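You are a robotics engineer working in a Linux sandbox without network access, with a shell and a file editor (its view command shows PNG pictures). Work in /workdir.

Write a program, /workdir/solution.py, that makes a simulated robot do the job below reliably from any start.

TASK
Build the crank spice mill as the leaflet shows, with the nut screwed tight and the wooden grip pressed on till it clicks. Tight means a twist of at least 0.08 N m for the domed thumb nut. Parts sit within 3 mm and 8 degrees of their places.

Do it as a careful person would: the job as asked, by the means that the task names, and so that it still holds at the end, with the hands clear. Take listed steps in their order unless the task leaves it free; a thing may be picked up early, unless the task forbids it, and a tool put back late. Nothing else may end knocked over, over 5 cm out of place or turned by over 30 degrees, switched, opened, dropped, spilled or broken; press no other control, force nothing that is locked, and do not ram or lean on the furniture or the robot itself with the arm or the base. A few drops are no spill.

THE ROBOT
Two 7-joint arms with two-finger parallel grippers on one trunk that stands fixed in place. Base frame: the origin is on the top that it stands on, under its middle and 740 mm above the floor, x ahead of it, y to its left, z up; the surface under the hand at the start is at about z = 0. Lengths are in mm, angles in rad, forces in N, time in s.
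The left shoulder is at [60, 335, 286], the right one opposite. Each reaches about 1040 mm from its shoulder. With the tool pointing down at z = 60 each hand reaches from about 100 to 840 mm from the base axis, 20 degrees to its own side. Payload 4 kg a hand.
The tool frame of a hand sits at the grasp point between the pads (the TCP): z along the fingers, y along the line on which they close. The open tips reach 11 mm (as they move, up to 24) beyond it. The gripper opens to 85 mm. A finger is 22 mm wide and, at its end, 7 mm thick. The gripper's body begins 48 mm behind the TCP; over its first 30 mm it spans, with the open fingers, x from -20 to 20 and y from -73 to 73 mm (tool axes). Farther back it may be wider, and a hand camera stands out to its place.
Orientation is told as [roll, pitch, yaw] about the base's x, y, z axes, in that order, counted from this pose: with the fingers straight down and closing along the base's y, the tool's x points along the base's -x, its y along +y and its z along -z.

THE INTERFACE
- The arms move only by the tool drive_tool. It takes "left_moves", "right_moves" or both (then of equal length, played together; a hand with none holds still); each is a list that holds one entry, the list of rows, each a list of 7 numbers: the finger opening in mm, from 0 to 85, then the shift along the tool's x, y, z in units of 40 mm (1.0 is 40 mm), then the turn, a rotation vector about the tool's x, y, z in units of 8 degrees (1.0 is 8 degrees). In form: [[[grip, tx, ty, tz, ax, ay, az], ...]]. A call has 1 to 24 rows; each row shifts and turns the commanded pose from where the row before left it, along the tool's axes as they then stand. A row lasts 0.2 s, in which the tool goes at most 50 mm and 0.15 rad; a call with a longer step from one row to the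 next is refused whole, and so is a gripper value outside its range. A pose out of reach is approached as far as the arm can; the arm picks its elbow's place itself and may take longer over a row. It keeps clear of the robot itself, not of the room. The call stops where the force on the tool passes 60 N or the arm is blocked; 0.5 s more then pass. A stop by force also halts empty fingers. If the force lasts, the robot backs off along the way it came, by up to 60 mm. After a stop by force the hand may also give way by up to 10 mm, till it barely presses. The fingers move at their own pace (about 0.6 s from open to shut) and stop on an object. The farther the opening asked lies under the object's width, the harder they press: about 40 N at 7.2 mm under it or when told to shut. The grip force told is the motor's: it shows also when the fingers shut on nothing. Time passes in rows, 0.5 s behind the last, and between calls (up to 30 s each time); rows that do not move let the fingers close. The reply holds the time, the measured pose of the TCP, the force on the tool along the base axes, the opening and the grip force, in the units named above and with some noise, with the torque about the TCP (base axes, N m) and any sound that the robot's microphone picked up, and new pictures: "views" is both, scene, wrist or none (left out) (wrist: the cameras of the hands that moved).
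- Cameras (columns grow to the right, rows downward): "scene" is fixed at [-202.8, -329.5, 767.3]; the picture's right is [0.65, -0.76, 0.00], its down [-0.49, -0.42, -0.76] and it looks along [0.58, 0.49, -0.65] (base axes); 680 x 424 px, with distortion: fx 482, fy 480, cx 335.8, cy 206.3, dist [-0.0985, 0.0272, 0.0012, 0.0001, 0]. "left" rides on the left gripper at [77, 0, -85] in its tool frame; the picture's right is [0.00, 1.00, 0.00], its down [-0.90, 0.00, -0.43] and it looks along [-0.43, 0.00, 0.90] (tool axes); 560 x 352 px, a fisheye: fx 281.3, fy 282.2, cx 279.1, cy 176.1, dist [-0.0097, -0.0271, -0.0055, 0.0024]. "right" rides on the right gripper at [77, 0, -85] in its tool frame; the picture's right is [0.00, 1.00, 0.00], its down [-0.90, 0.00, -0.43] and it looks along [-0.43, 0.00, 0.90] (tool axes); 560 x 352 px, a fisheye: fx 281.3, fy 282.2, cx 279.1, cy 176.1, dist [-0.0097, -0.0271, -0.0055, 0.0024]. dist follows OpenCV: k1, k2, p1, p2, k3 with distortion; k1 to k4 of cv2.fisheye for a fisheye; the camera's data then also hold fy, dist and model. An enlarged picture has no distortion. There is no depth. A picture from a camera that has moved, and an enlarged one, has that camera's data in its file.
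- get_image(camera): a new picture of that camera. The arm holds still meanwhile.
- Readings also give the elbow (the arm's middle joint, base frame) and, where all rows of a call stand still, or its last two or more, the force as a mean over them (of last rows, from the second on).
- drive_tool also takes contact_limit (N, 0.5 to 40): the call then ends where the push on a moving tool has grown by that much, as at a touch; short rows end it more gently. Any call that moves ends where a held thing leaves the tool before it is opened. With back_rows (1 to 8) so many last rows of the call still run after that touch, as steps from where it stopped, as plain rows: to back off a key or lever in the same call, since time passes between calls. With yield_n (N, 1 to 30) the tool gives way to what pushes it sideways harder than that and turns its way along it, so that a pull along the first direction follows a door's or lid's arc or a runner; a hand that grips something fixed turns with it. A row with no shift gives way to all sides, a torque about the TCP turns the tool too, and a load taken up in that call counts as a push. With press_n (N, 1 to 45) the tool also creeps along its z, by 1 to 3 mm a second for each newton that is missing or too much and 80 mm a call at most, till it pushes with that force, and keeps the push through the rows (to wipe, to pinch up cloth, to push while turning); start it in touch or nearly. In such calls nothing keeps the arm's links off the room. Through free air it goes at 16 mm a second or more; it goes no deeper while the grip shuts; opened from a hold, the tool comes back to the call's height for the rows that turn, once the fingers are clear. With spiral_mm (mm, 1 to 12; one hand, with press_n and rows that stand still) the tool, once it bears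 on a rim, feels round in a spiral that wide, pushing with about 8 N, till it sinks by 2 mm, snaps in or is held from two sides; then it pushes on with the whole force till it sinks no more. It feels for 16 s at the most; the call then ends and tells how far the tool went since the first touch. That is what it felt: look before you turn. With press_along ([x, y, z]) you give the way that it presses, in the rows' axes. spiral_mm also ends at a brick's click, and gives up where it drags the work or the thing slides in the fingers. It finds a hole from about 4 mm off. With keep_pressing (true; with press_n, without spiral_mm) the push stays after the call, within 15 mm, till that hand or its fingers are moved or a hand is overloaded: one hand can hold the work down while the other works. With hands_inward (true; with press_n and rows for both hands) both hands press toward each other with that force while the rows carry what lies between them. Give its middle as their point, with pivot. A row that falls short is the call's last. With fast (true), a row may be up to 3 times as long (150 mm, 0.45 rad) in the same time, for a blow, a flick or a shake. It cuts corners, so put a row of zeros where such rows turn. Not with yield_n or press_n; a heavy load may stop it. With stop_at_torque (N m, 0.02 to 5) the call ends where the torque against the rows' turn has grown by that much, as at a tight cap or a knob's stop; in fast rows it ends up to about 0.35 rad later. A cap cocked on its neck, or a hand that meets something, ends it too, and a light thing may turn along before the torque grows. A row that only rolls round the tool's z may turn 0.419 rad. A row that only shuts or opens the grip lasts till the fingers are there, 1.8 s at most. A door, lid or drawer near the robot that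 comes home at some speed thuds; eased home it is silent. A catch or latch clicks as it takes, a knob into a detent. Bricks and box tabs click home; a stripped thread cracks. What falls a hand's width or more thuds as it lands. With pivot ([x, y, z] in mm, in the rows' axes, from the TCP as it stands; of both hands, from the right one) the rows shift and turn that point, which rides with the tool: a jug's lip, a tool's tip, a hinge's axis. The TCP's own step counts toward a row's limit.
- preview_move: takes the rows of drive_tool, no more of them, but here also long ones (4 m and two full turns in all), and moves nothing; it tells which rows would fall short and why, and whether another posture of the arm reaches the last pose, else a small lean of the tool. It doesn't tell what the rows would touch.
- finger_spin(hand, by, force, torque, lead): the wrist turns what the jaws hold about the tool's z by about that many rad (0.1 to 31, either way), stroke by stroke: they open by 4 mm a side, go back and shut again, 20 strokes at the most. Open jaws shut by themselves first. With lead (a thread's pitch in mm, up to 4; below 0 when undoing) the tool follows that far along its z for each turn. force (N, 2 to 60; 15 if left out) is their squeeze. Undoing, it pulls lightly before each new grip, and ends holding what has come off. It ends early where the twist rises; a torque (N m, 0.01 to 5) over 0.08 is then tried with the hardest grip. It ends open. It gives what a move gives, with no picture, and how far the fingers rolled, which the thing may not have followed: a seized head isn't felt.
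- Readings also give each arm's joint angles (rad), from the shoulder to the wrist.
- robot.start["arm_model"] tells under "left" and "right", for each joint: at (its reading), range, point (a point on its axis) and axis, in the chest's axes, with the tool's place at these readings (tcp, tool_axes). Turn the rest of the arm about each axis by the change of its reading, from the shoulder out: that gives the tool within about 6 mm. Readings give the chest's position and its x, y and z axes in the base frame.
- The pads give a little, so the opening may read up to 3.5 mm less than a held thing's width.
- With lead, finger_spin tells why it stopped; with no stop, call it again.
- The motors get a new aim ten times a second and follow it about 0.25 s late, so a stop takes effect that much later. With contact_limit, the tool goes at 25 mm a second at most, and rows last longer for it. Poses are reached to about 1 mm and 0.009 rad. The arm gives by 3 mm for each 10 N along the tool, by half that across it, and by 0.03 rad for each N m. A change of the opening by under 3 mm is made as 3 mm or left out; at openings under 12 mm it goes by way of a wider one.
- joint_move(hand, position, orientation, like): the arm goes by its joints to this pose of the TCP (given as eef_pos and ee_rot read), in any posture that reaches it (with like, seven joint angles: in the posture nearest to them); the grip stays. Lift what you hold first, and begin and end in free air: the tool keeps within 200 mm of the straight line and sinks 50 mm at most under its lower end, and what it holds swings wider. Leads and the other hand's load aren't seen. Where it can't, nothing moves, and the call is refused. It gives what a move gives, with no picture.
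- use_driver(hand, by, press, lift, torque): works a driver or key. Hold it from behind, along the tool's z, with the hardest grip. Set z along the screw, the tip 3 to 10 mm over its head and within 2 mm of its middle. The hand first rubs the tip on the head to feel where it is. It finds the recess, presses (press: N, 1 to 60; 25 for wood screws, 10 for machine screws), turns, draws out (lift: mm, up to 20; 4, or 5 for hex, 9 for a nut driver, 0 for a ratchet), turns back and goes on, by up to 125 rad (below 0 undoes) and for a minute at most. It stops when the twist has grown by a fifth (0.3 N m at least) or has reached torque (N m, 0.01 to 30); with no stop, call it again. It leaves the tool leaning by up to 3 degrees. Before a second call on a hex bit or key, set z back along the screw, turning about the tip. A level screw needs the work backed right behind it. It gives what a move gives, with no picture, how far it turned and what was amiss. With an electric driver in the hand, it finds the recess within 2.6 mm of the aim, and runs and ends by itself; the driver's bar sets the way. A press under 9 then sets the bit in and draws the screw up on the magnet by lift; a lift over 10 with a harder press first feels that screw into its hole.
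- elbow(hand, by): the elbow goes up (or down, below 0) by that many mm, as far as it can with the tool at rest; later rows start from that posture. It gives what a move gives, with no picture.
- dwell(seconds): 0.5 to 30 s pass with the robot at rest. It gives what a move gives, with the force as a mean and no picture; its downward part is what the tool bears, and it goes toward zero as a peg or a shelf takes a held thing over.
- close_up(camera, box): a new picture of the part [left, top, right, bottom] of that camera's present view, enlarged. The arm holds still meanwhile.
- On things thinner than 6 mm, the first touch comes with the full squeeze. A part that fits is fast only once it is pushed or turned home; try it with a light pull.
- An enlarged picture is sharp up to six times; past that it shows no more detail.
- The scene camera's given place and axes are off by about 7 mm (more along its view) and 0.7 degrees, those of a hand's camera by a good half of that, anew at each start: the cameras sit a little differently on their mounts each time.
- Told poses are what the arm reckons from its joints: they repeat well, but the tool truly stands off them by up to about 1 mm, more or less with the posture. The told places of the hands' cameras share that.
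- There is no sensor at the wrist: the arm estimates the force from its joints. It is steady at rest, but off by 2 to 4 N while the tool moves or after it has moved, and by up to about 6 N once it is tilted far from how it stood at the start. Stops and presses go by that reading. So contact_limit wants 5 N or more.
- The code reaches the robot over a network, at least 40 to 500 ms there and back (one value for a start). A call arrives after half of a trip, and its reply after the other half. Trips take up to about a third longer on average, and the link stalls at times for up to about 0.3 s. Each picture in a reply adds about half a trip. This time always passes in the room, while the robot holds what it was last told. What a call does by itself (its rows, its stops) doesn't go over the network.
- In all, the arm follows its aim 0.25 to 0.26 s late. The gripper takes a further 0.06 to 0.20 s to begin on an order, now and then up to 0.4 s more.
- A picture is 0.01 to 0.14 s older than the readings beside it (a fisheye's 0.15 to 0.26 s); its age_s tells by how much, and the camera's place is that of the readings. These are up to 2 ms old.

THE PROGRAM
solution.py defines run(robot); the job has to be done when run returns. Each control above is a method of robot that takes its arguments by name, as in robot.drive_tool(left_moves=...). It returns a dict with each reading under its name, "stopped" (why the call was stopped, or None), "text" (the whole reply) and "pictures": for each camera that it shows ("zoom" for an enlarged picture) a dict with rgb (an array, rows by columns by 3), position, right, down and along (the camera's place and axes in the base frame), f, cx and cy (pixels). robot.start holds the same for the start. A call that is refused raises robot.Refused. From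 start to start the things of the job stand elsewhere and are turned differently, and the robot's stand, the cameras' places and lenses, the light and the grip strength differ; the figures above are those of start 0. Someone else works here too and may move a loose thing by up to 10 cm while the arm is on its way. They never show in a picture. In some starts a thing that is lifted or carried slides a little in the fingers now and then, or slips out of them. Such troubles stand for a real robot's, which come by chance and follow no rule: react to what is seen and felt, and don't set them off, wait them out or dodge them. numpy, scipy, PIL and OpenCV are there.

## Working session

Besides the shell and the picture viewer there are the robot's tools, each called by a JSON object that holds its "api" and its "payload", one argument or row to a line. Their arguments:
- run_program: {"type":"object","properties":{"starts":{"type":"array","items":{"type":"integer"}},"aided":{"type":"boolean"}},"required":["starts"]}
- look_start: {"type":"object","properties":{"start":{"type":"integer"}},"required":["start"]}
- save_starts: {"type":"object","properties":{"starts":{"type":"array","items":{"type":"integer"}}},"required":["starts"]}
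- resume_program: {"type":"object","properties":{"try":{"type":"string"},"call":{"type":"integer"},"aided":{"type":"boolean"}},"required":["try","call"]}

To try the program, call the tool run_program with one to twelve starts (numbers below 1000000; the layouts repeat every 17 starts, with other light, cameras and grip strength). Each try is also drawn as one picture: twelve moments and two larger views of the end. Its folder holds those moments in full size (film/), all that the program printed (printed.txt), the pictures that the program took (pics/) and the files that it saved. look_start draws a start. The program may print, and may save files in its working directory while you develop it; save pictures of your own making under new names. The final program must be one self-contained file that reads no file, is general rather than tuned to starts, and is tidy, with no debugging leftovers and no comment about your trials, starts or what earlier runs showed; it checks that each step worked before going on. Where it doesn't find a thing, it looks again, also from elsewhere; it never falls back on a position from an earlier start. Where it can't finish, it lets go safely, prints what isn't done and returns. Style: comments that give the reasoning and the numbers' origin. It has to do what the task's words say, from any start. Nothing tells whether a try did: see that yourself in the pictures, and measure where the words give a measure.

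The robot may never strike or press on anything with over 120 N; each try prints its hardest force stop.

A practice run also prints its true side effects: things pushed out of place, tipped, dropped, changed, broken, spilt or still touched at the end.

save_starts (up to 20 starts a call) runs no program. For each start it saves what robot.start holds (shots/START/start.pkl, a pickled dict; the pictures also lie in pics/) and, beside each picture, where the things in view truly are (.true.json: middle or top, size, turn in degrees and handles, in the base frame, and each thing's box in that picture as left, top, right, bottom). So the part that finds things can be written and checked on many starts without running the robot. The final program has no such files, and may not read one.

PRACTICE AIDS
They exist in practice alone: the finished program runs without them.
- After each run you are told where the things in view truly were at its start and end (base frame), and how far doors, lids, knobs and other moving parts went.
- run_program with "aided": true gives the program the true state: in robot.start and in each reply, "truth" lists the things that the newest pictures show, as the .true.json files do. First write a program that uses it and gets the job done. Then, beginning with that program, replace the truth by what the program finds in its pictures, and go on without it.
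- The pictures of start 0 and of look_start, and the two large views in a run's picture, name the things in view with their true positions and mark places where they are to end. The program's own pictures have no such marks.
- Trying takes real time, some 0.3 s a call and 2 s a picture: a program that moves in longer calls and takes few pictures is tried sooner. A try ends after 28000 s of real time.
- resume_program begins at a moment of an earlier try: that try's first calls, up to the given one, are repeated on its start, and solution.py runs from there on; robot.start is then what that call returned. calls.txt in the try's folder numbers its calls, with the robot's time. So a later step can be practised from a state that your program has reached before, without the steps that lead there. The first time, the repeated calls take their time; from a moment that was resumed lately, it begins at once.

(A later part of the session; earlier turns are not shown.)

View /tmp/m0.png

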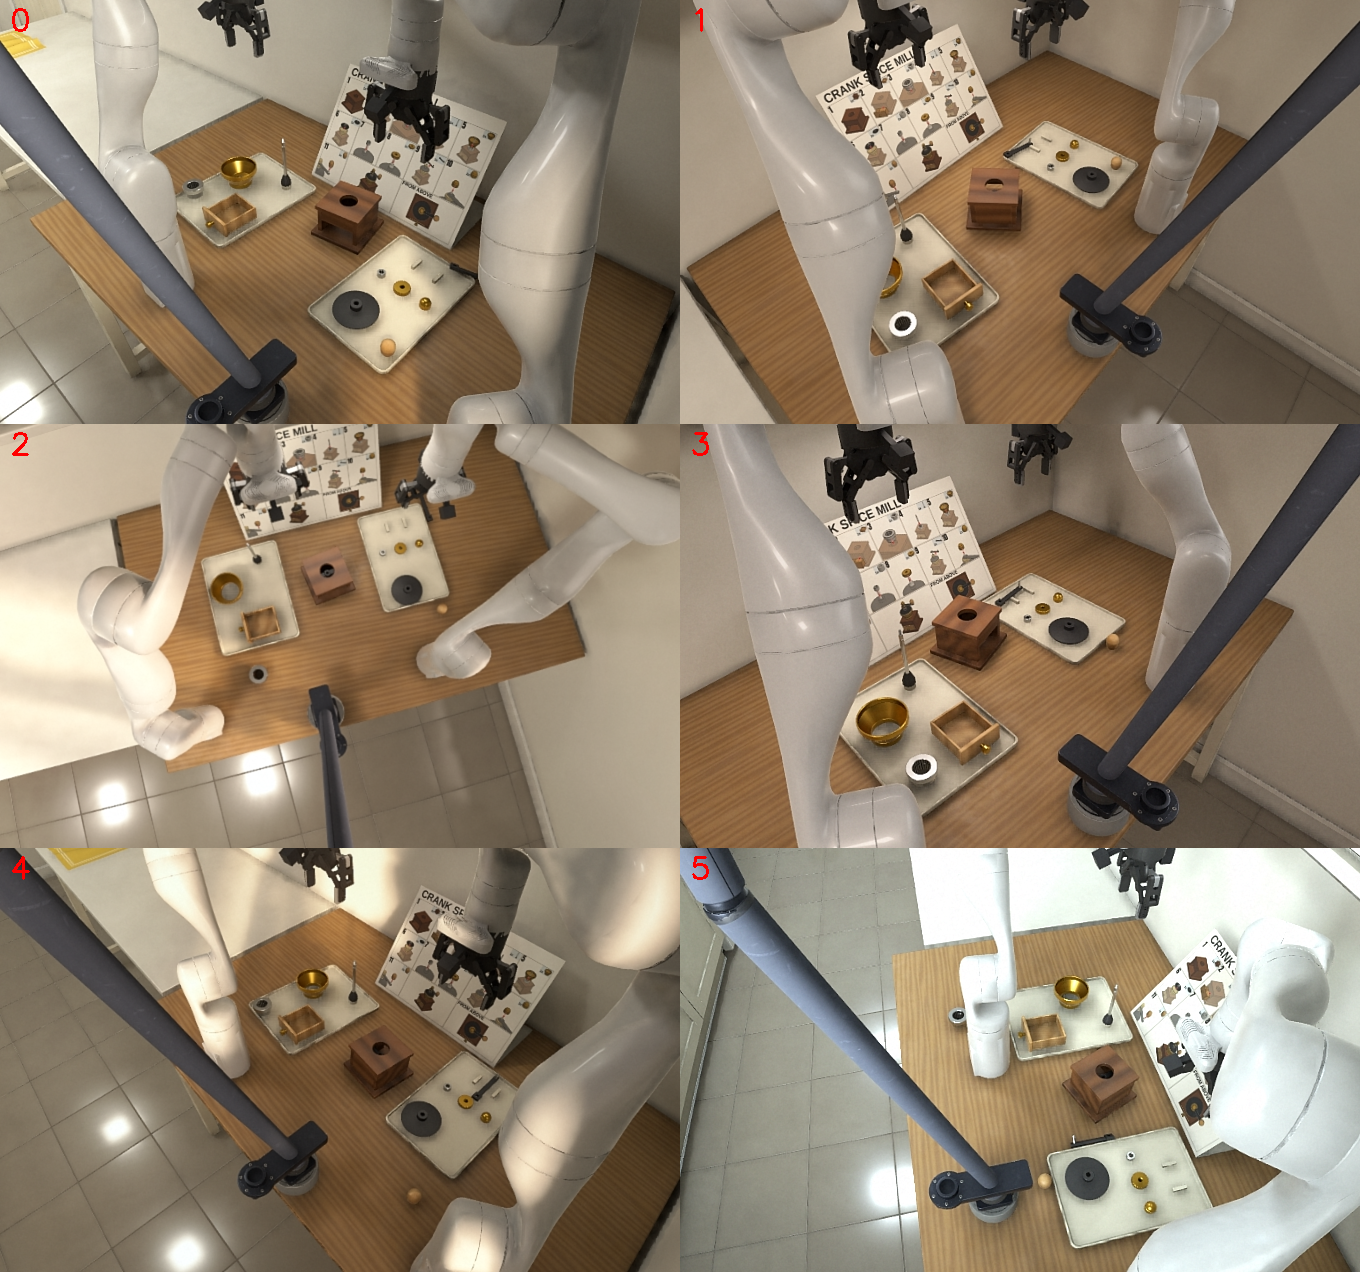

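View /tmp/m1.png

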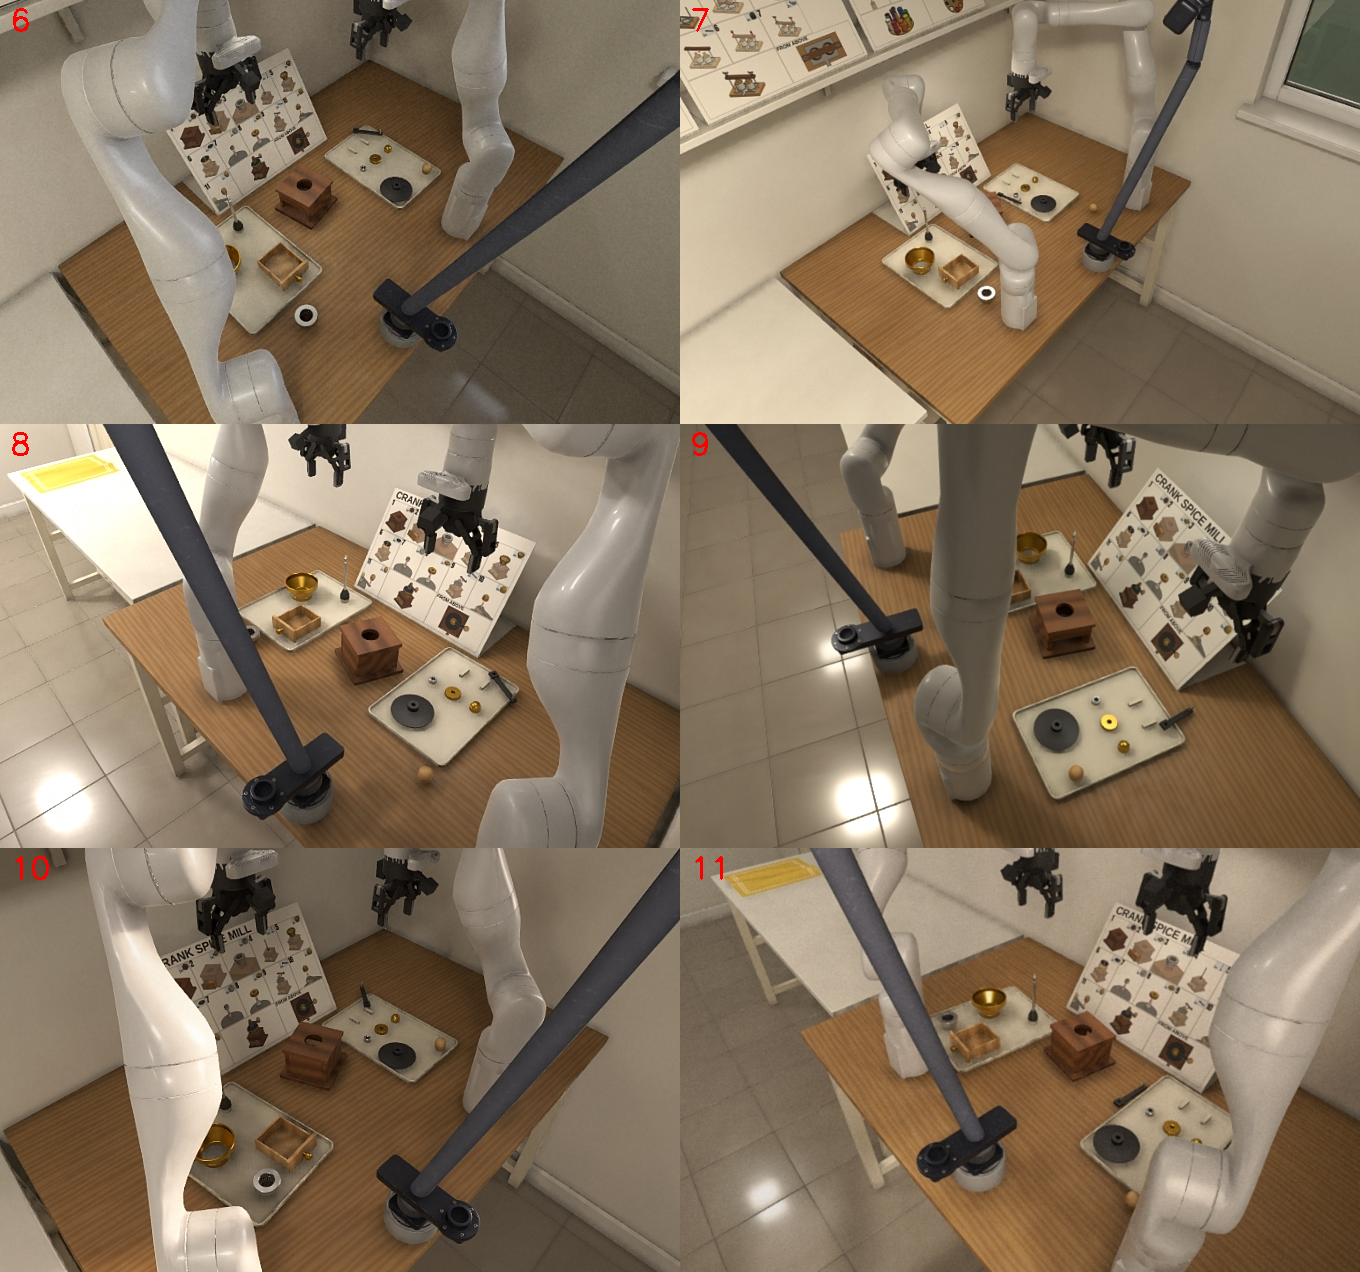

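View /tmp/m2.png

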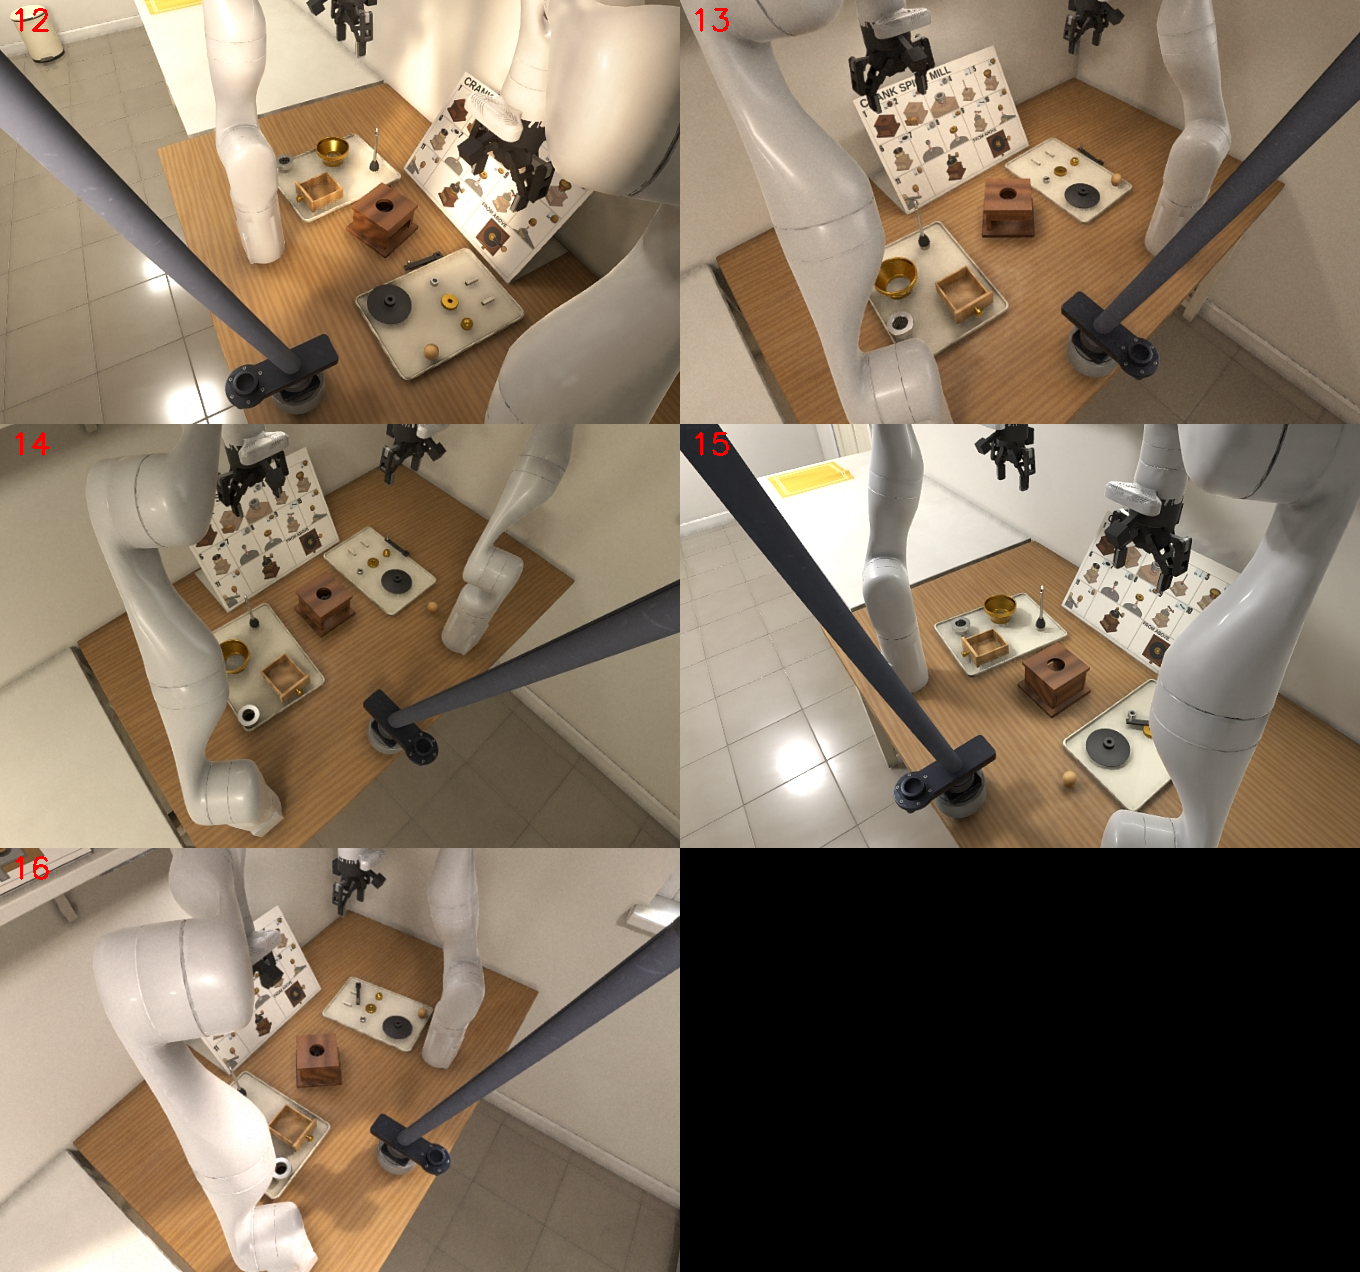

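```bash
mkdir -p /workdir/dev && cd /workdir && cat > dev/base0.py <<'E'
import numpy as np, cv2, pickle, time
from scipy.spatial.transform import Rotation as Rot
R0=np.diag([-1.,1.,-1.])
def rpy2R(r): return Rot.from_euler('xyz',r).as_matrix()@R0
def R2rpy(R): return Rot.from_matrix(R@R0).as_euler('xyz')
class Bot:
    def __init__(s,robot):
        s.r=robot; s.last=robot.start; s.grip={h:min(85,float(robot.start[h+'_grip_width'])) for h in('left','right')}
    def pose(s,h): return np.array(s.last[h+'_eef_pos'],float),rpy2R(s.last[h+'_ee_rot'])
    def rows(s,h,p,R,step=40,turn=0.12,grip=None,start=None):
        p0,Ra=start or s.pose(h)
        if R is None: R=Ra
        rv=Rot.from_matrix(Ra.T@R).as_rotvec(); d=np.array(p,float)-p0
        n=max(1,int(np.ceil(max(np.linalg.norm(d)/step,np.linalg.norm(rv)/turn))))
        g=s.grip[h] if grip is None else grip
        out=[]
        for i in range(n):
            Ri=Ra@Rot.from_rotvec(rv*i/n).as_matrix()
            out.append([float(g),*map(float,Ri.T@d/n/40),*map(float,rv/n/np.radians(8))])
        return out
    def go(s,h,p,R=None,step=40,turn=0.12,grip=None,**k):
        rows=s.rows(h,p,R,step,turn,grip)
        if grip is not None: s.grip[h]=grip
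        for i in range(0,len(rows),24):
            s.last=s.r.drive_tool(**{h+'_moves':[rows[i:i+24]]},**k)
            if s.last['stopped']: print('STOP',s.last['stopped']); break
        return s.last
    def show(s,h,tag=''):
        l=s.last
        print(tag,h,'t',l['time'],'pos',l[h+'_eef_pos'],'rot',l[h+'_ee_rot'],'F',l[h+'_force'],'T',l[h+'_wrist_torque'],'w',l[h+'_grip_width'],'gf',l[h+'_grasp_force'],'J',l[h+'_joint angles'],'stop',l['stopped'])
E
cat dev/base0.py > solution.py; cat >> solution.py <<'E'
def run(robot):
    b=Bot(robot)
    print(robot.start.keys())
    print(robot.start.get('truth'))
    b.go('left',[400,560,355],rpy2R([0,0,0])); b.show('left')
    b.go('right',[430,164,290],rpy2R([0,-0.55,0])); b.show('right')
    r=robot.get_image(camera='right'); print(r['text']); print(r.keys())
    for box in [[140,0,420,176],[100,0,280,113],[190,0,370,113],[280,0,460,113],[100,90,280,203],[190,90,370,203],[280,90,460,203]]:
        r=robot.close_up(camera='right',box=box); print(r['text']); print({k:(v if k!='rgb' else v.shape) for k,v in r['pictures']['zoom'].items()})
    b.go('right',[350,-330,330],rpy2R([0,0,0])); b.show('right')
    r=robot.get_image(camera='scene')
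    for box in [[310,60,510,260],[320,70,420,150],[400,90,510,170],[310,120,420,200],[380,150,490,250]]:
        r=robot.close_up(camera='scene',box=box); print({k:(v if k!='rgb' else v.shape) for k,v in r['pictures']['zoom'].items()})
E
```

```text
(no output)
```

{"api": "run_program", "payload": {
  "starts": [0],
  "aided": true
}}

```text
start 0: the program ran to its end; ended at 11 s after 17 calls; force stops 0; side effects: none; picture: runs/002_start0/film.png
truly, at the start (base frame, mm): mill body middle [433.0, 171.0, 43.0], turned -81.0 degrees; grounds drawer middle [266.0, 397.0, 24.0], turned -94.0 degrees; ring burr middle [274.0, 537.0, 19.0], turned 164.0 degrees; burr spindle middle [445.0, 384.0, 78.0], turned -94.0 degrees; brass hopper middle [383.0, 489.0, 29.0], turned -94.0 degrees; hopper cover middle [260.0, 6.0, 17.0], turned -94.0 degrees; spacer collar middle [367.0, 25.0, 10.0], turned -94.0 degrees; setting ring middle [363.0, -30.0, 9.0], turned -94.0 degrees; crank arm middle [490.0, -120.0, 22.0], turned -68.0 degrees; domed thumb nut middle [360.0, -88.0, 14.0], turned -94.0 degrees; crank grip middle [226.0, -95.0, 21.0], turned -46.0 degrees; crank tray middle [338.0, -29.0, 7.0], turned -94.0 degrees; burr tray middle [349.0, 441.0, 8.0], turned -94.0 degrees; leaflet middle [624.0, 164.0, 133.0], turned -90.0 degrees
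truly, at the end (base frame, mm): mill body middle [433.0, 171.0, 43.0], turned -81.0 degrees; grounds drawer middle [266.0, 397.0, 24.0], turned -94.0 degrees; ring burr middle [274.0, 537.0, 19.0], turned 164.0 degrees; burr spindle middle [445.0, 384.0, 78.0], turned -94.0 degrees; brass hopper middle [383.0, 489.0, 29.0], turned -94.0 degrees; hopper cover middle [260.0, 6.0, 17.0], turned -94.0 degrees; spacer collar middle [367.0, 25.0, 10.0], turned -94.0 degrees; setting ring middle [363.0, -30.0, 9.0], turned -94.0 degrees; crank arm middle [490.0, -120.0, 22.0], turned -68.0 degrees; domed thumb nut middle [360.0, -88.0, 14.0], turned -94.0 degrees; crank grip middle [226.0, -95.0, 21.0], turned -46.0 degrees; burr tray middle [349.0, 441.0, 8.0], turned -94.0 degrees; crank tray middle [338.0, -29.0, 7.0], turned -94.0 degrees
[ 8.394e-01,  3.000e-04, -5.436e-01]), 'f': 591.5, 'cx': -2.2, 'cy': 619.8, 'age_s': 0.235, 'rgb': (560, 560, 3)}
2.53 times; it has an f, cx and cy of its own
{'position': array([320.4, 165.1, 322.4]), 'right': array([0.0012, 1.    , 0.0023]), 'down': array([ 0.5436, -0.0026,  0.8393]), 'along': array([ 8.393e-01,  3.000e-04, -5.436e-01]), 'f': 712.2, 'cx': 557.4, 'cy': 373.4, 'age_s': 0.225, 'rgb': (560, 560, 3)}
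2.90 times; it has an f, cx and cy of its own
{'position': array([320.4, 165.1, 322.4]), 'right': array([0.0012, 1.    , 0.0023]), 'down': array([ 0.5437, -0.0026,  0.8393]), 'along': array([ 8.393e-01,  3.000e-04, -5.437e-01]), 'f': 814.8, 'cx': 276.9, 'cy': 373.1, 'age_s': 0.205, 'rgb': (560, 560, 3)}
2.52 times; it has an f, cx and cy of its own
{'position': array([320.4, 165.1, 322.4]), 'right': array([0.0012, 1.    , 0.0022]), 'down': array([ 0.5437, -0.0026,  0.8393]), 'along': array([ 8.393e-01,  2.000e-04, -5.437e-01]), 'f': 708.3, 'cx': -2.6, 'cy': 373.2, 'age_s': 0.228, 'rgb': (560, 560, 3)}
 right t 9.4 pos [350.6, -329.8, 329.7] rot [0.001, -0.003, 0.003] F [-0.6, -0.9, 1.1] T [0.13, -0.11, -0.01] w 85.1 gf 0.2 J [0.923, -0.098, 0.855, 1.848, 0.075, 1.356, 3.058] stop None
{'position': array([-202.8, -329.5,  767.3]), 'right': array([ 0.6454, -0.7638,  0.    ]), 'down': array([-0.4936, -0.4171, -0.7631]), 'along': array([ 0.5829,  0.4925, -0.6462]), 'f': 995.8, 'cx': 182.8, 'cy': 310.6, 'age_s': 0.115, 'rgb': (423, 680, 3)}
{'position': array([-202.8, -329.5,  767.3]), 'right': array([ 0.6454, -0.7638,  0.    ]), 'down': array([-0.4936, -0.4171, -0.7631]), 'along': array([ 0.5829,  0.4925, -0.6462]), 'f': 2492.2, 'cx': 161.0, 'cy': 716.0, 'age_s': 0.114, 'rgb': (423, 680, 3)}
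{'position': array([-202.8, -329.5,  767.3]), 'right': array([ 0.6454, -0.7638,  0.    ]), 'down': array([-0.4936, -0.4171, -0.7631]), 'along': array([ 0.5829,  0.4925, -0.6462]), 'f': 2470.8, 'cx': -280.0, 'cy': 610.7, 'age_s': 0.114, 'rgb': (423, 680, 3)}
{'position': array([-202.8, -329.5,  767.3]), 'right': array([ 0.6454, -0.7638,  0.    ]), 'down': array([-0.4936, -0.4171, -0.7631]), 'along': array([ 0.5829,  0.4925, -0.6462]), 'f': 2519.4, 'cx': 186.2, 'cy': 456.3, 'age_s': 0.104, 'rgb': (423, 680, 3)}
{'position': array([-202.8, -329.5,  767.3]), 'right': array([ 0.6454, -0.7638,  0.    ]), 'down': array([-0.4936, -0.4171, -0.7631]), 'along': array([ 0.5829,  0.4925, -0.6462]), 'f': 2010.7, 'cx': -77.7, 'cy': 238.6, 'age_s': 0.124, 'rgb': (423, 680, 3)}
```

```bash
cd /workdir; ls -R runs/002_start0; cat runs/002_start0/calls.txt; cut -c1-900 runs/002_start0/printed.txt | head -40
```

```text
runs/002_start0:
calls.txt
film
film.png
pics
printed.txt
solution.py

runs/002_start0/film:
00_0s.png
01_0s.png
02_5s.png
03_5s.png
04_5s.png
05_5s.png
06_10s.png
07_10s.png
08_10s.png
09_10s.png
10_11s.png
11_11s.png

runs/002_start0/pics:
000_left.json
000_left.png
000_right.json
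000_right.png
000_scene.json
000_scene.png
003_right.json
003_right.png
004_zoom.json
004_zoom.png
005_zoom.json
005_zoom.png
006_zoom.json
006_zoom.png
007_zoom.json
007_zoom.png
008_zoom.json
008_zoom.png
009_zoom.json
009_zoom.png
011_zoom.json
011_zoom.png
013_scene.json
013_scene.png
014_zoom.json
014_zoom.png
015_zoom.json
015_zoom.png
016_zoom.json
016_zoom.png
017_zoom.json
017_zoom.png
018_zoom.json
018_zoom.png
1 1.4 s drive_tool
2 3.1 s drive_tool
3 3.3 s get_image
4 3.6 s close_up
5 3.9 s close_up
6 4.2 s close_up
7 4.5 s close_up
8 4.8 s close_up
9 5.1 s close_up
10 5.4 s close_up
11 9.4 s drive_tool
12 9.6 s get_image
13 9.9 s close_up
14 10.2 s close_up
15 10.5 s close_up
16 10.8 s close_up
17 11.1 s close_up
dict_keys(['stopped', 'text', 'time', 'left_eef_pos', 'left_ee_rot', 'left_force', 'left_wrist_torque', 'left_grip_width', 'left_grasp_force', 'left_joint angles', 'left_elbow', 'right_eef_pos', 'right_ee_rot', 'right_force', 'right_wrist_torque', 'right_grip_width', 'right_grasp_force', 'right_joint angles', 'right_elbow', 'chest position', 'chest axes', 'truth', 'pictures', 'arm_model'])
[{'name': 'mill body', 'centre': [433.0, 171.0, 43.0], 'size': [125.0, 125.0, 86.0], 'yaw': -81.0, 'tilt': 0, 'foot_top_z': [0.0, 86.0]}, {'name': 'grounds drawer', 'centre': [266.0, 397.0, 24.0], 'size': [88.0, 112.0, 39.0], 'yaw': -94.0, 'tilt': 0, 'foot_top_z': [4.0, 43.0]}, {'name': 'ring burr', 'centre': [274.0, 537.0, 19.0], 'size': [52.0, 52.0, 30.0], 'yaw': 164.0, 'tilt': 0, 'foot_top_z': [4.0, 34.0]}, {'name': 'burr spindle', 'centre': [445.0, 384.0, 78.0], 'size': [28.0, 28.0, 147.0], 'yaw': -94.0, 'tilt': 0, 'foot_top_z': [5.0, 152.0]}, {'name': 'brass hopper', 'centre': [383.0, 489.0, 29.0], 'size': [92.0, 92.0, 50.0], 'yaw': -94.0, 'tilt': 0, 'foot_top_z':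 [4.0, 54.0]}, {'name': 'hopper cover', 'centre': [260.0, 6.0, 17.0], 'size': [92.0, 92.0, 26.0], 'yaw': -94.0, 'tilt': 0, 'foot_top_z': [4.0, 30.0]}, {'name': 'spacer collar', 'centre': [367.0, 25.0, 10.0], 'size': [18.0, 
 left t 1.4 pos [399.5, 559.8, 355.0] rot [0.0, 0.0, 0.0] F [0.5, -2.8, 1.3] T [0.46, 0.21, 0.11] w 85.1 gf 0.0 J [-0.159, 0.248, 0.586, 1.452, -0.138, 1.484, -2.398] stop None
 right t 3.1 pos [430.2, 164.5, 290.1] rot [0.0, -0.55, -0.002] F [0.7, -3.0, -0.7] T [0.33, 0.04, 0.28] w 85.1 gf 0.1 J [1.244, 0.586, 0.134, 1.25, 0.473, 1.112, 1.829] stop None
taken
dict_keys(['stopped', 'text', 'taken', 'truth', 'pictures'])
1.51 times; it has an f, cx and cy of its own
{'position': array([320.4, 165.2, 322.4]), 'right': array([0.001 , 1.    , 0.0023]), 'down': array([ 0.5434, -0.0025,  0.8395]), 'along': array([ 8.395e-01,  4.000e-04, -5.434e-01]), 'f': 424.2, 'cx': 277.5, 'cy': 455.8, 'age_s': 0.219, 'rgb': (560, 560, 3)}
2.12 times; it has an f, cx and cy of its own
{'position': array([320.4, 165.1, 322.5]), 'right': array([0.0011, 1.    , 0.0024]), 'down': array([ 0.5435, -0.0027,  0.8394]), 'along': array([ 8.394e-01,  4.000e-04, -5.435e-01]), 'f': 596.4, 'cx': 557.5, 'cy': 621.0, 'age_s': 0.219, 'rgb': (560, 560, 3)}
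2.54 times; it has an f, cx and cy of its own
{'position': array([320.4, 165. , 322.5]), 'right': array([0.0012, 1.    , 0.0025]), 'down': array([ 0.5436, -0.0027,  0.8394]), 'along': array([ 8.394e-01,  4.000e-04, -5.436e-01]), 'f': 713.9, 'cx': 276.7, 'cy': 634.3, 'age_s': 0.219, 'rgb': (560, 560, 3)}
2.10 times; it has an f, cx and cy of its own
{'position': array([320.4, 165.1, 322.5]), 'right': array([0.0012, 1.    , 0.0024]), 'down': array([ 0.5436, -0.0027,  0.8393]), 'along': array([ 8.394e-01,  3.000e-04, -5.436e-01]), 'f': 591.5, 'cx': -2.2, 'cy': 619.8, 'age_s': 0.235, 'rgb': (560, 560, 3)}
2.53 times; it has an f, cx and cy of its own
{'position': array([320.4, 165.1, 322.4]), 'right': array([0.0012, 1.    , 0.0023]), 'down': array([ 0.5436, -0.0026,  0.8393]), 'along': array([ 8.393e-01,  3.000e-04, -5.436e-01]), 'f': 712.2, 'cx': 557.4, 'cy': 373.4, 'age_s': 0.225, 'rgb': (560, 560, 3)}
2.90 times; it has an f, cx and cy of its own
{'position': array([320.4, 165.1, 322.4]), 'right': array([0.0012, 1.    , 0.0023]), 'down': array([ 0.5437, -0.0026,  0.8393]), 'along': array([ 8.393e-01,  3.000e-04, -5.437e-01]), 'f': 814.8, 'cx': 276.9, 'cy': 373.1, 'age_s': 0.205, 'rgb': (560, 560, 3)}
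2.52 times; it has an f, cx and cy of its own
{'position': array([320.4, 165.1, 322.4]), 'right': array([0.0012, 1.    , 0.0022]), 'down': array([ 0.5437, -0.0026,  0.8393]), 'along': array([ 8.393e-01,  2.000e-04, -5.437e-01]), 'f': 708.3, 'cx': -2.6, 'cy': 373.2, 'age_s': 0.228, 'rgb': (560, 560, 3)}
 right t 9.4 pos [350.6, -329.8, 329.7] rot [0.001, -0.003, 0.003] F [-0.6, -0.9, 1.1] T [0.13, -0.11, -0.01] w 85.1 gf 0.2 J [0.923, -0.098, 0.855, 1.848, 0.075, 1.356, 3.058] stop None
{'position': array([-202.8, -329.5,  767.3]), 'right': array([ 0.6454, -0.7638,  0.    ]), 'down': array([-0.4936, -0.4171, -0.7631]), 'along': array([ 0.5829,  0.4925, -0.6462]), 'f': 995.8, 'cx': 182.8, 'cy': 310.6, 'age_s': 0.115, 'rgb': (423, 680, 3)}
{'position': array([-202.8, -329.5,  767.3]), 'right': array([ 0.6454, -0.7638,  0.    ]), 'down': array([-0.4936, -0.4171, -0.7631]), 'along': array([ 0.5829,  0.4925, -0.6462]), 'f': 2492.2, 'cx': 161.0, 'cy': 716.0, 'age_s': 0.114, 'rgb': (423, 680, 3)}
{'position': array([-202.8, -329.5,  767.3]), 'right': array([ 0.6454, -0.7638,  0.    ]), 'down': array([-0.4936, -0.4171, -0.7631]), 'along': array([ 0.5829,  0.4925, -0.6462]), 'f': 2470.8, 'cx': -280.0, 'cy': 610.7, 'age_s': 0.114, 'rgb': (423, 680, 3)}
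{'position': array([-202.8, -329.5,  767.3]), 'right': array([ 0.6454, -0.7638,  0.    ]), 'down': array([-0.4936, -0.4171, -0.7631]), 'along': array([ 0.5829,  0.4925, -0.6462]), 'f': 2519.4, 'cx': 186.2, 'cy': 456.3, 'age_s': 0.104, 'rgb': (423, 680, 3)}
{'position': array([-202.8, -329.5,  767.3]), 'right': array([ 0.6454, -0.7638,  0.    ]), 'down': array([-0.4936, -0.4171, -0.7631]), 'along': array([ 0.5829,  0.4925, -0.6462]), 'f': 2010.7, 'cx': -77.7, 'cy': 238.6, 'age_s': 0.124, 'rgb': (423, 680, 3)}
```

View /workdir/runs/002_start0/pics/003_right.png

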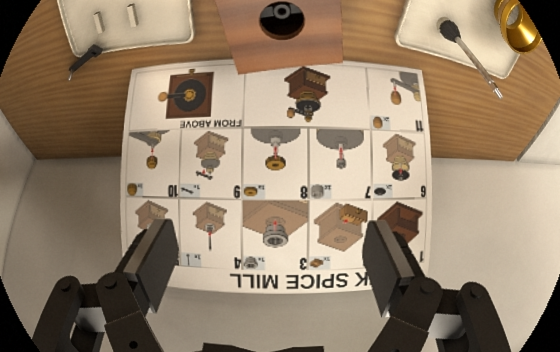

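View /workdir/runs/002_start0/pics/014_zoom.png

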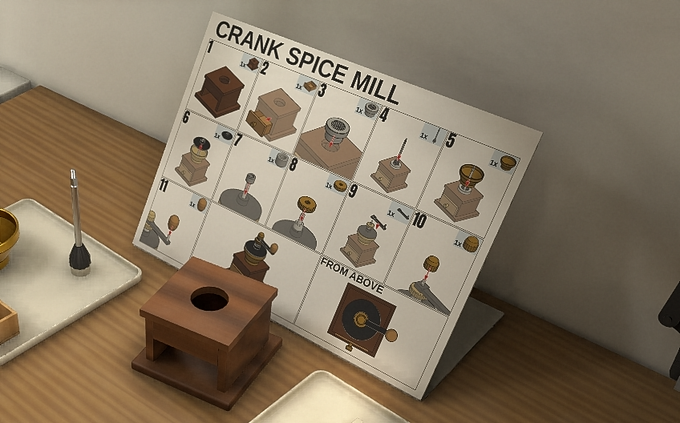

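```bash
cd /workdir; cat >> dev/base0.py <<'E'
def project(pic,P):
    P=np.atleast_2d(P)-pic['position']
    x,y,z=P@pic['right'],P@pic['down'],P@pic['along']
    m=pic.get('model')
    if m=='fisheye':
        r=np.hypot(x,y)+1e-9; t=np.arctan2(r,z); k=pic['dist']
        s=t*(1+k[0]*t**2+k[1]*t**4+k[2]*t**6+k[3]*t**8)/r
        u,v=x*s,y*s
    else:
        u,v=x/z,y/z
        if m:
            k1,k2,p1,p2,k3=pic['dist']; r2=u*u+v*v; s=1+k1*r2+k2*r2**2+k3*r2**3
            u,v=u*s+2*p1*u*v+p2*(r2+2*u*u),v*s+p1*(r2+2*v*v)+2*p2*u*v
    return np.stack([pic['f']*u+pic['cx'],pic.get('fy',pic['f'])*v+pic['cy']],-1)
def look_pose(target,dist,yaw,pitch_cam):
    """tool pose with the camera looking at target; pitch_cam 0 is straight down"""
    R=Rot.from_euler('z',yaw).as_matrix()@rpy2R([0,0.445-pitch_cam,0])
    al=R@np.array([-0.431,0,0.9024])
    return np.array(target)-al*dist-R@np.array([77,0,-85.]),R
def zoom_at(robot,h,pic,P,rad):
    c=project(pic,P)[0]; d=np.linalg.norm(np.array(P)-pic['position']); r=pic['f']*rad/d
    H,W=pic['rgb'].shape[:2]
    box=[max(0,c[0]-r),max(0,c[1]-r),min(W,c[0]+r),min(H,c[1]+r)]
    return robot.close_up(camera=h,box=[int(round(v)) for v in box])['pictures']['zoom']
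def save(name,pic): cv2.imwrite(name,pic['rgb'][:,:,::-1])
E
cat dev/base0.py > solution.py; cat >> solution.py <<'E'
def run(robot):
    b=Bot(robot)
    b.go('left',[400,560,355],rpy2R([0,0,0]))
    b.go('right',[430,164,290],rpy2R([0,-0.55,0])); b.show('right')
    r=robot.get_image(camera='right')
    ims=[]
    for box in [[360,125,430,200],[305,125,375,200],[240,125,312,200],[178,125,245,200],[120,125,185,200],[360,60,430,135],[240,55,370,135],[130,60,245,135]]:
        z=robot.close_up(camera='right',box=box)['pictures']['zoom']; ims.append(z['rgb'][::-1,::-1,::-1])
    b.go('right',[430,164,360],rpy2R([0,-0.75,0])); b.show('right')
    r=robot.get_image(camera='right')
    for x in [380,330,280,230,180]:
        z=robot.close_up(camera='right',box=[x-36,130,x+36,202])['pictures']['zoom']; ims.append(z['rgb'][::-1,::-1,::-1])
    for i,im in enumerate(ims): cv2.imwrite(f'L{i}.png',im)
    T={t['name']:t for t in robot.start['truth']}
    b.go('right',[375,15,330],rpy2R([0,0,0]))
    for n in ['hopper cover','spacer collar','setting ring','domed thumb nut','crank grip','crank arm']:
        c=np.array(T[n]['centre'])
        for j,(pc,d) in enumerate([(0.1,230),(0.8,230)]):
            p,R=look_pose(c,d,0,pc)
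            if p[0]<130 and pc>.5: p,R=look_pose(c,d,1.2,pc)
            b.go('right',p,R); b.show('right',n)
            pic=robot.get_image(camera='right')['pictures']['right']
            save(f'P_{n.replace(" ","_")}_{j}.png',zoom_at(robot,'right',pic,c,max(T[n]['size'])*.7+8))
    b.go('right',[350,-300,330],rpy2R([0,0,0]))
    for n in ['grounds drawer','ring burr','brass hopper','burr spindle','mill body']:
        c=np.array(T[n]['centre'])
        for j,(pc,d) in enumerate([(0.1,300),(0.8,300)]):
            p,R=look_pose(c,d,0,pc)
            if n in('ring burr','grounds drawer') and j: p,R=look_pose(c,d,-1.2 if n=='grounds drawer' else 1.0,pc)
            if n=='mill body' and j: p,R=look_pose(c,d,-.6,pc)
            b.go('left',p,R); b.show('left',n)
            pic=robot.get_image(camera='left')['pictures']['left']
            save(f'P_{n.replace(" ","_")}_{j}.png',zoom_at(robot,'left',pic,c,max(T[n]['size'])*.65+8))
E
```

```text
(no output)
```

{"api": "run_program", "payload": {
  "starts": [0],
  "aided": true
}}

```text
start 0: the program ran to its end; ended at 88 s after 86 calls; force stops 0; side effects: none; picture: runs/003_start0/film.png
truly, at the start (base frame, mm): mill body middle [433.0, 171.0, 43.0], turned -81.0 degrees; grounds drawer middle [266.0, 397.0, 24.0], turned -94.0 degrees; ring burr middle [274.0, 537.0, 19.0], turned 164.0 degrees; burr spindle middle [445.0, 384.0, 78.0], turned -94.0 degrees; brass hopper middle [383.0, 489.0, 29.0], turned -94.0 degrees; hopper cover middle [260.0, 6.0, 17.0], turned -94.0 degrees; spacer collar middle [367.0, 25.0, 10.0], turned -94.0 degrees; setting ring middle [363.0, -30.0, 9.0], turned -94.0 degrees; crank arm middle [490.0, -120.0, 22.0], turned -68.0 degrees; domed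 thumb nut middle [360.0, -88.0, 14.0], turned -94.0 degrees; crank grip middle [226.0, -95.0, 21.0], turned -46.0 degrees; crank tray middle [338.0, -29.0, 7.0], turned -94.0 degrees; burr tray middle [349.0, 441.0, 8.0], turned -94.0 degrees; leaflet middle [624.0, 164.0, 133.0], turned -90.0 degrees
truly, at the end (base frame, mm): mill body middle [433.0, 171.0, 43.0], turned -81.0 degrees; grounds drawer middle [266.0, 397.0, 24.0], turned -94.0 degrees; ring burr middle [274.0, 537.0, 19.0], turned 164.0 degrees; burr spindle middle [445.0, 384.0, 78.0], turned -94.0 degrees; brass hopper middle [383.0, 489.0, 29.0], turned -94.0 degrees; hopper cover middle [260.0, 6.0, 17.0], turned -94.0 degrees; spacer collar middle [367.0, 25.0, 10.0], turned -94.0 degrees; setting ring middle [363.0, -30.0, 9.0], turned -94.0 degrees; crank arm middle [490.0, -120.0, 22.0], turned -68.0 degrees; domed thumb nut middle [360.0, -88.0, 14.0], turned -94.0 degrees; crank grip middle [226.0, -95.0, 21.0], turned -46.0 degrees; burr tray middle [349.0, 441.0, 8.0], turned -94.0 degrees; leaflet middle [624.0, 164.0, 133.0], turned -90.0 degrees; crank tray middle [338.0, -29.0, 7.0], turned -94.0 degrees
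.5, 128.9] rot [0.0, -0.351, -0.004] F [1.6, -4.0, 1.4] T [0.61, 0.23, 0.26] w 85.1 gf 0.1 J [2.046, 0.223, 0.548, 2.454, 0.482, 0.525, 1.206] stop None
crank arm right t 43.3 pos [511.0, -120.3, 144.5] rot [0.002, 0.345, 0.007] F [-0.4, -0.8, 0.8] T [-0.01, -0.1, -0.11] w 85.1 gf 0.2 J [0.347, 0.829, -0.024, 1.185, -0.103, 1.452, 2.812] stop None
crank arm right t 45.8 pos [426.8, -118.4, 129.1] rot [0.0, -0.358, -0.002] F [1.9, -2.9, 1.0] T [0.38, 0.23, 0.1] w 85.1 gf 0.0 J [0.922, 0.38, 0.307, 2.166, 0.307, 0.339, 2.213] stop None
grounds drawer left t 50.8 pos [280.0, 396.0, 216.1] rot [0.005, 0.342, 0.003] F [1.3, -1.7, 4.3] T [0.16, 0.09, -0.05] w 85.1 gf 0.1 J [0.182, 0.197, 0.452, 2.044, 0.01, 1.25, -2.871] stop None
grounds drawer left t 54.7 pos [225.0, 503.8, 179.4] rot [0.004, -0.363, -1.199] F [0.5, -3.0, 3.0] T [0.59, 0.07, 0.06] w 85.1 gf 0.1 J [-0.859, 0.209, 0.346, 2.187, -0.36, 1.061, -0.511] stop None
ring burr left t 58.4 pos [288.2, 536.9, 211.8] rot [0.0, 0.354, -0.004] F [-1.6, -2.3, 0.8] T [0.47, -0.05, -0.05] w 85.1 gf 0.0 J [-0.241, 0.342, 0.414, 1.864, 0.082, 1.246, -2.524] stop None
ring burr left t 63.6 pos [229.1, 460.8, 182.4] rot [0.059, -0.217, 0.786] F [-0.1, -2.6, -1.1] T [0.39, 0.05, 0.07] w 85.1 gf 0.0 J [1.033, 0.651, 2.321, 2.532, -0.658, 0.956, -2.227] stop None
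brass hopper left t 66.5 pos [396.2, 488.1, 220.3] rot [-0.004, 0.354, -0.002] F [0.1, -1.3, 1.1] T [0.17, 0.12, -0.01] w 85.1 gf 0.0 J [0.375, 0.773, 1.299, 1.611, -0.459, 1.546, -2.15] stop None
brass hopper left t 69.3 pos [269.7, 489.5, 184.1] rot [0.0, -0.363, -0.009] F [-0.7, -1.8, 1.5] T [0.23, -0.03, 0.19] w 85.1 gf 0.1 J [1.089, 0.138, 2.313, 2.482, -0.681, 0.749, -1.403] stop None
burr spindle left t 72.9 pos [459.9, 385.9, 271.7] rot [-0.002, 0.347, 0.007] F [0.6, -0.8, -0.7] T [0.12, 0.26, -0.11] w 85.1 gf 0.0 J [0.478, 0.698, 1.121, 1.37, -0.424, 1.735, -2.529] stop None
burr spindle left t 76.8 pos [330.8, 383.9, 234.1] rot [0.005, -0.358, 0.0] F [-1.0, -2.1, 0.7] T [0.29, -0.01, 0.05] w 85.1 gf 0.0 J [0.326, -0.274, 0.49, 2.386, 0.12, 0.648, -3.054] stop None
mill body left t 83.5 pos [446.7, 171.4, 234.5] rot [-0.001, 0.347, -0.002] F [0.6, -0.3, 0.6] T [0.19, 0.36, -0.13] w 85.1 gf 0.1 J [-2.244, -0.904, -1.787, 1.36, -0.745, 1.859, -2.749] stop None
mill body left t 87.2 pos [339.4, 235.3, 198.8] rot [0.0, -0.353, -0.595] F [0.1, -3.9, 1.6] T [0.55, 0.18, 0.14] w 85.1 gf 0.1 J [-1.384, -0.325, -1.199, 2.386, -0.822, 0.782, -1.808] stop None
```

```bash
cd /workdir; ls runs/003_start0; ls; cat > dev/mont.py <<'E'
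import sys,cv2,numpy as np,os
def mont(files,out,cols=3,size=450,label=True):
    ims=[]
    for f in files:
        im=cv2.imread(f) if isinstance(f,str) else f
        s=size/im.shape[1]; im=cv2.resize(im,None,fx=s,fy=s,interpolation=cv2.INTER_AREA if s<1 else cv2.INTER_CUBIC)
        if label and isinstance(f,str): cv2.putText(im,'/'.join(f.split('/')[-3:] if label==2 else f.split('/')[-1:])[:-4],(4,16),0,.5,(0,0,255),1)
        ims.append(im)
    h=max(i.shape[0] for i in ims)
    ims=[np.pad(i,((0,h-i.shape[0]),(0,size-i.shape[1]),(0,0))) for i in ims]
    while len(ims)%cols: ims.append(ims[0]*0)
    cv2.imwrite(out,np.vstack([np.hstack(ims[i:i+cols]) for i in range(0,len(ims),cols)]))
if __name__=='__main__': mont(sys.argv[4:],sys.argv[1],int(sys.argv[2]),int(sys.argv[3]))
E
cd runs/003_start0; python3 ../../dev/mont.py /tmp/a.png 4 420 L{8,9,10,11,12,0,1,2,3,4,5,6}.png; python3 ../../dev/mont.py /tmp/b.png 4 400 P_{hopper_cover,spacer_collar,setting_ring,domed_thumb_nut,crank_grip,crank_arm}_?.png;  python3 ../../dev/mont.py /tmp/c.png 4 400 P_{grounds_drawer,ring_burr,brass_hopper,burr_spindle,mill_body}_?.png
```

```text
L0.png
L1.png
L10.png
L11.png
L12.png
L2.png
L3.png
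L4.png
L5.png
L6.png
L7.png
L8.png
L9.png
P_brass_hopper_0.png
P_brass_hopper_1.png
P_burr_spindle_0.png
P_burr_spindle_1.png
P_crank_arm_0.png
P_crank_arm_1.png
P_crank_grip_0.png
P_crank_grip_1.png
P_domed_thumb_nut_0.png
P_domed_thumb_nut_1.png
P_grounds_drawer_0.png
P_grounds_drawer_1.png
P_hopper_cover_0.png
P_hopper_cover_1.png
P_mill_body_0.png
P_mill_body_1.png
P_ring_burr_0.png
P_ring_burr_1.png
P_setting_ring_0.png
P_setting_ring_1.png
P_spacer_collar_0.png
P_spacer_collar_1.png
calls.txt
film
film.png
pics
printed.txt
solution.py
dev
pics
runs
shots
solution.py
start0
```

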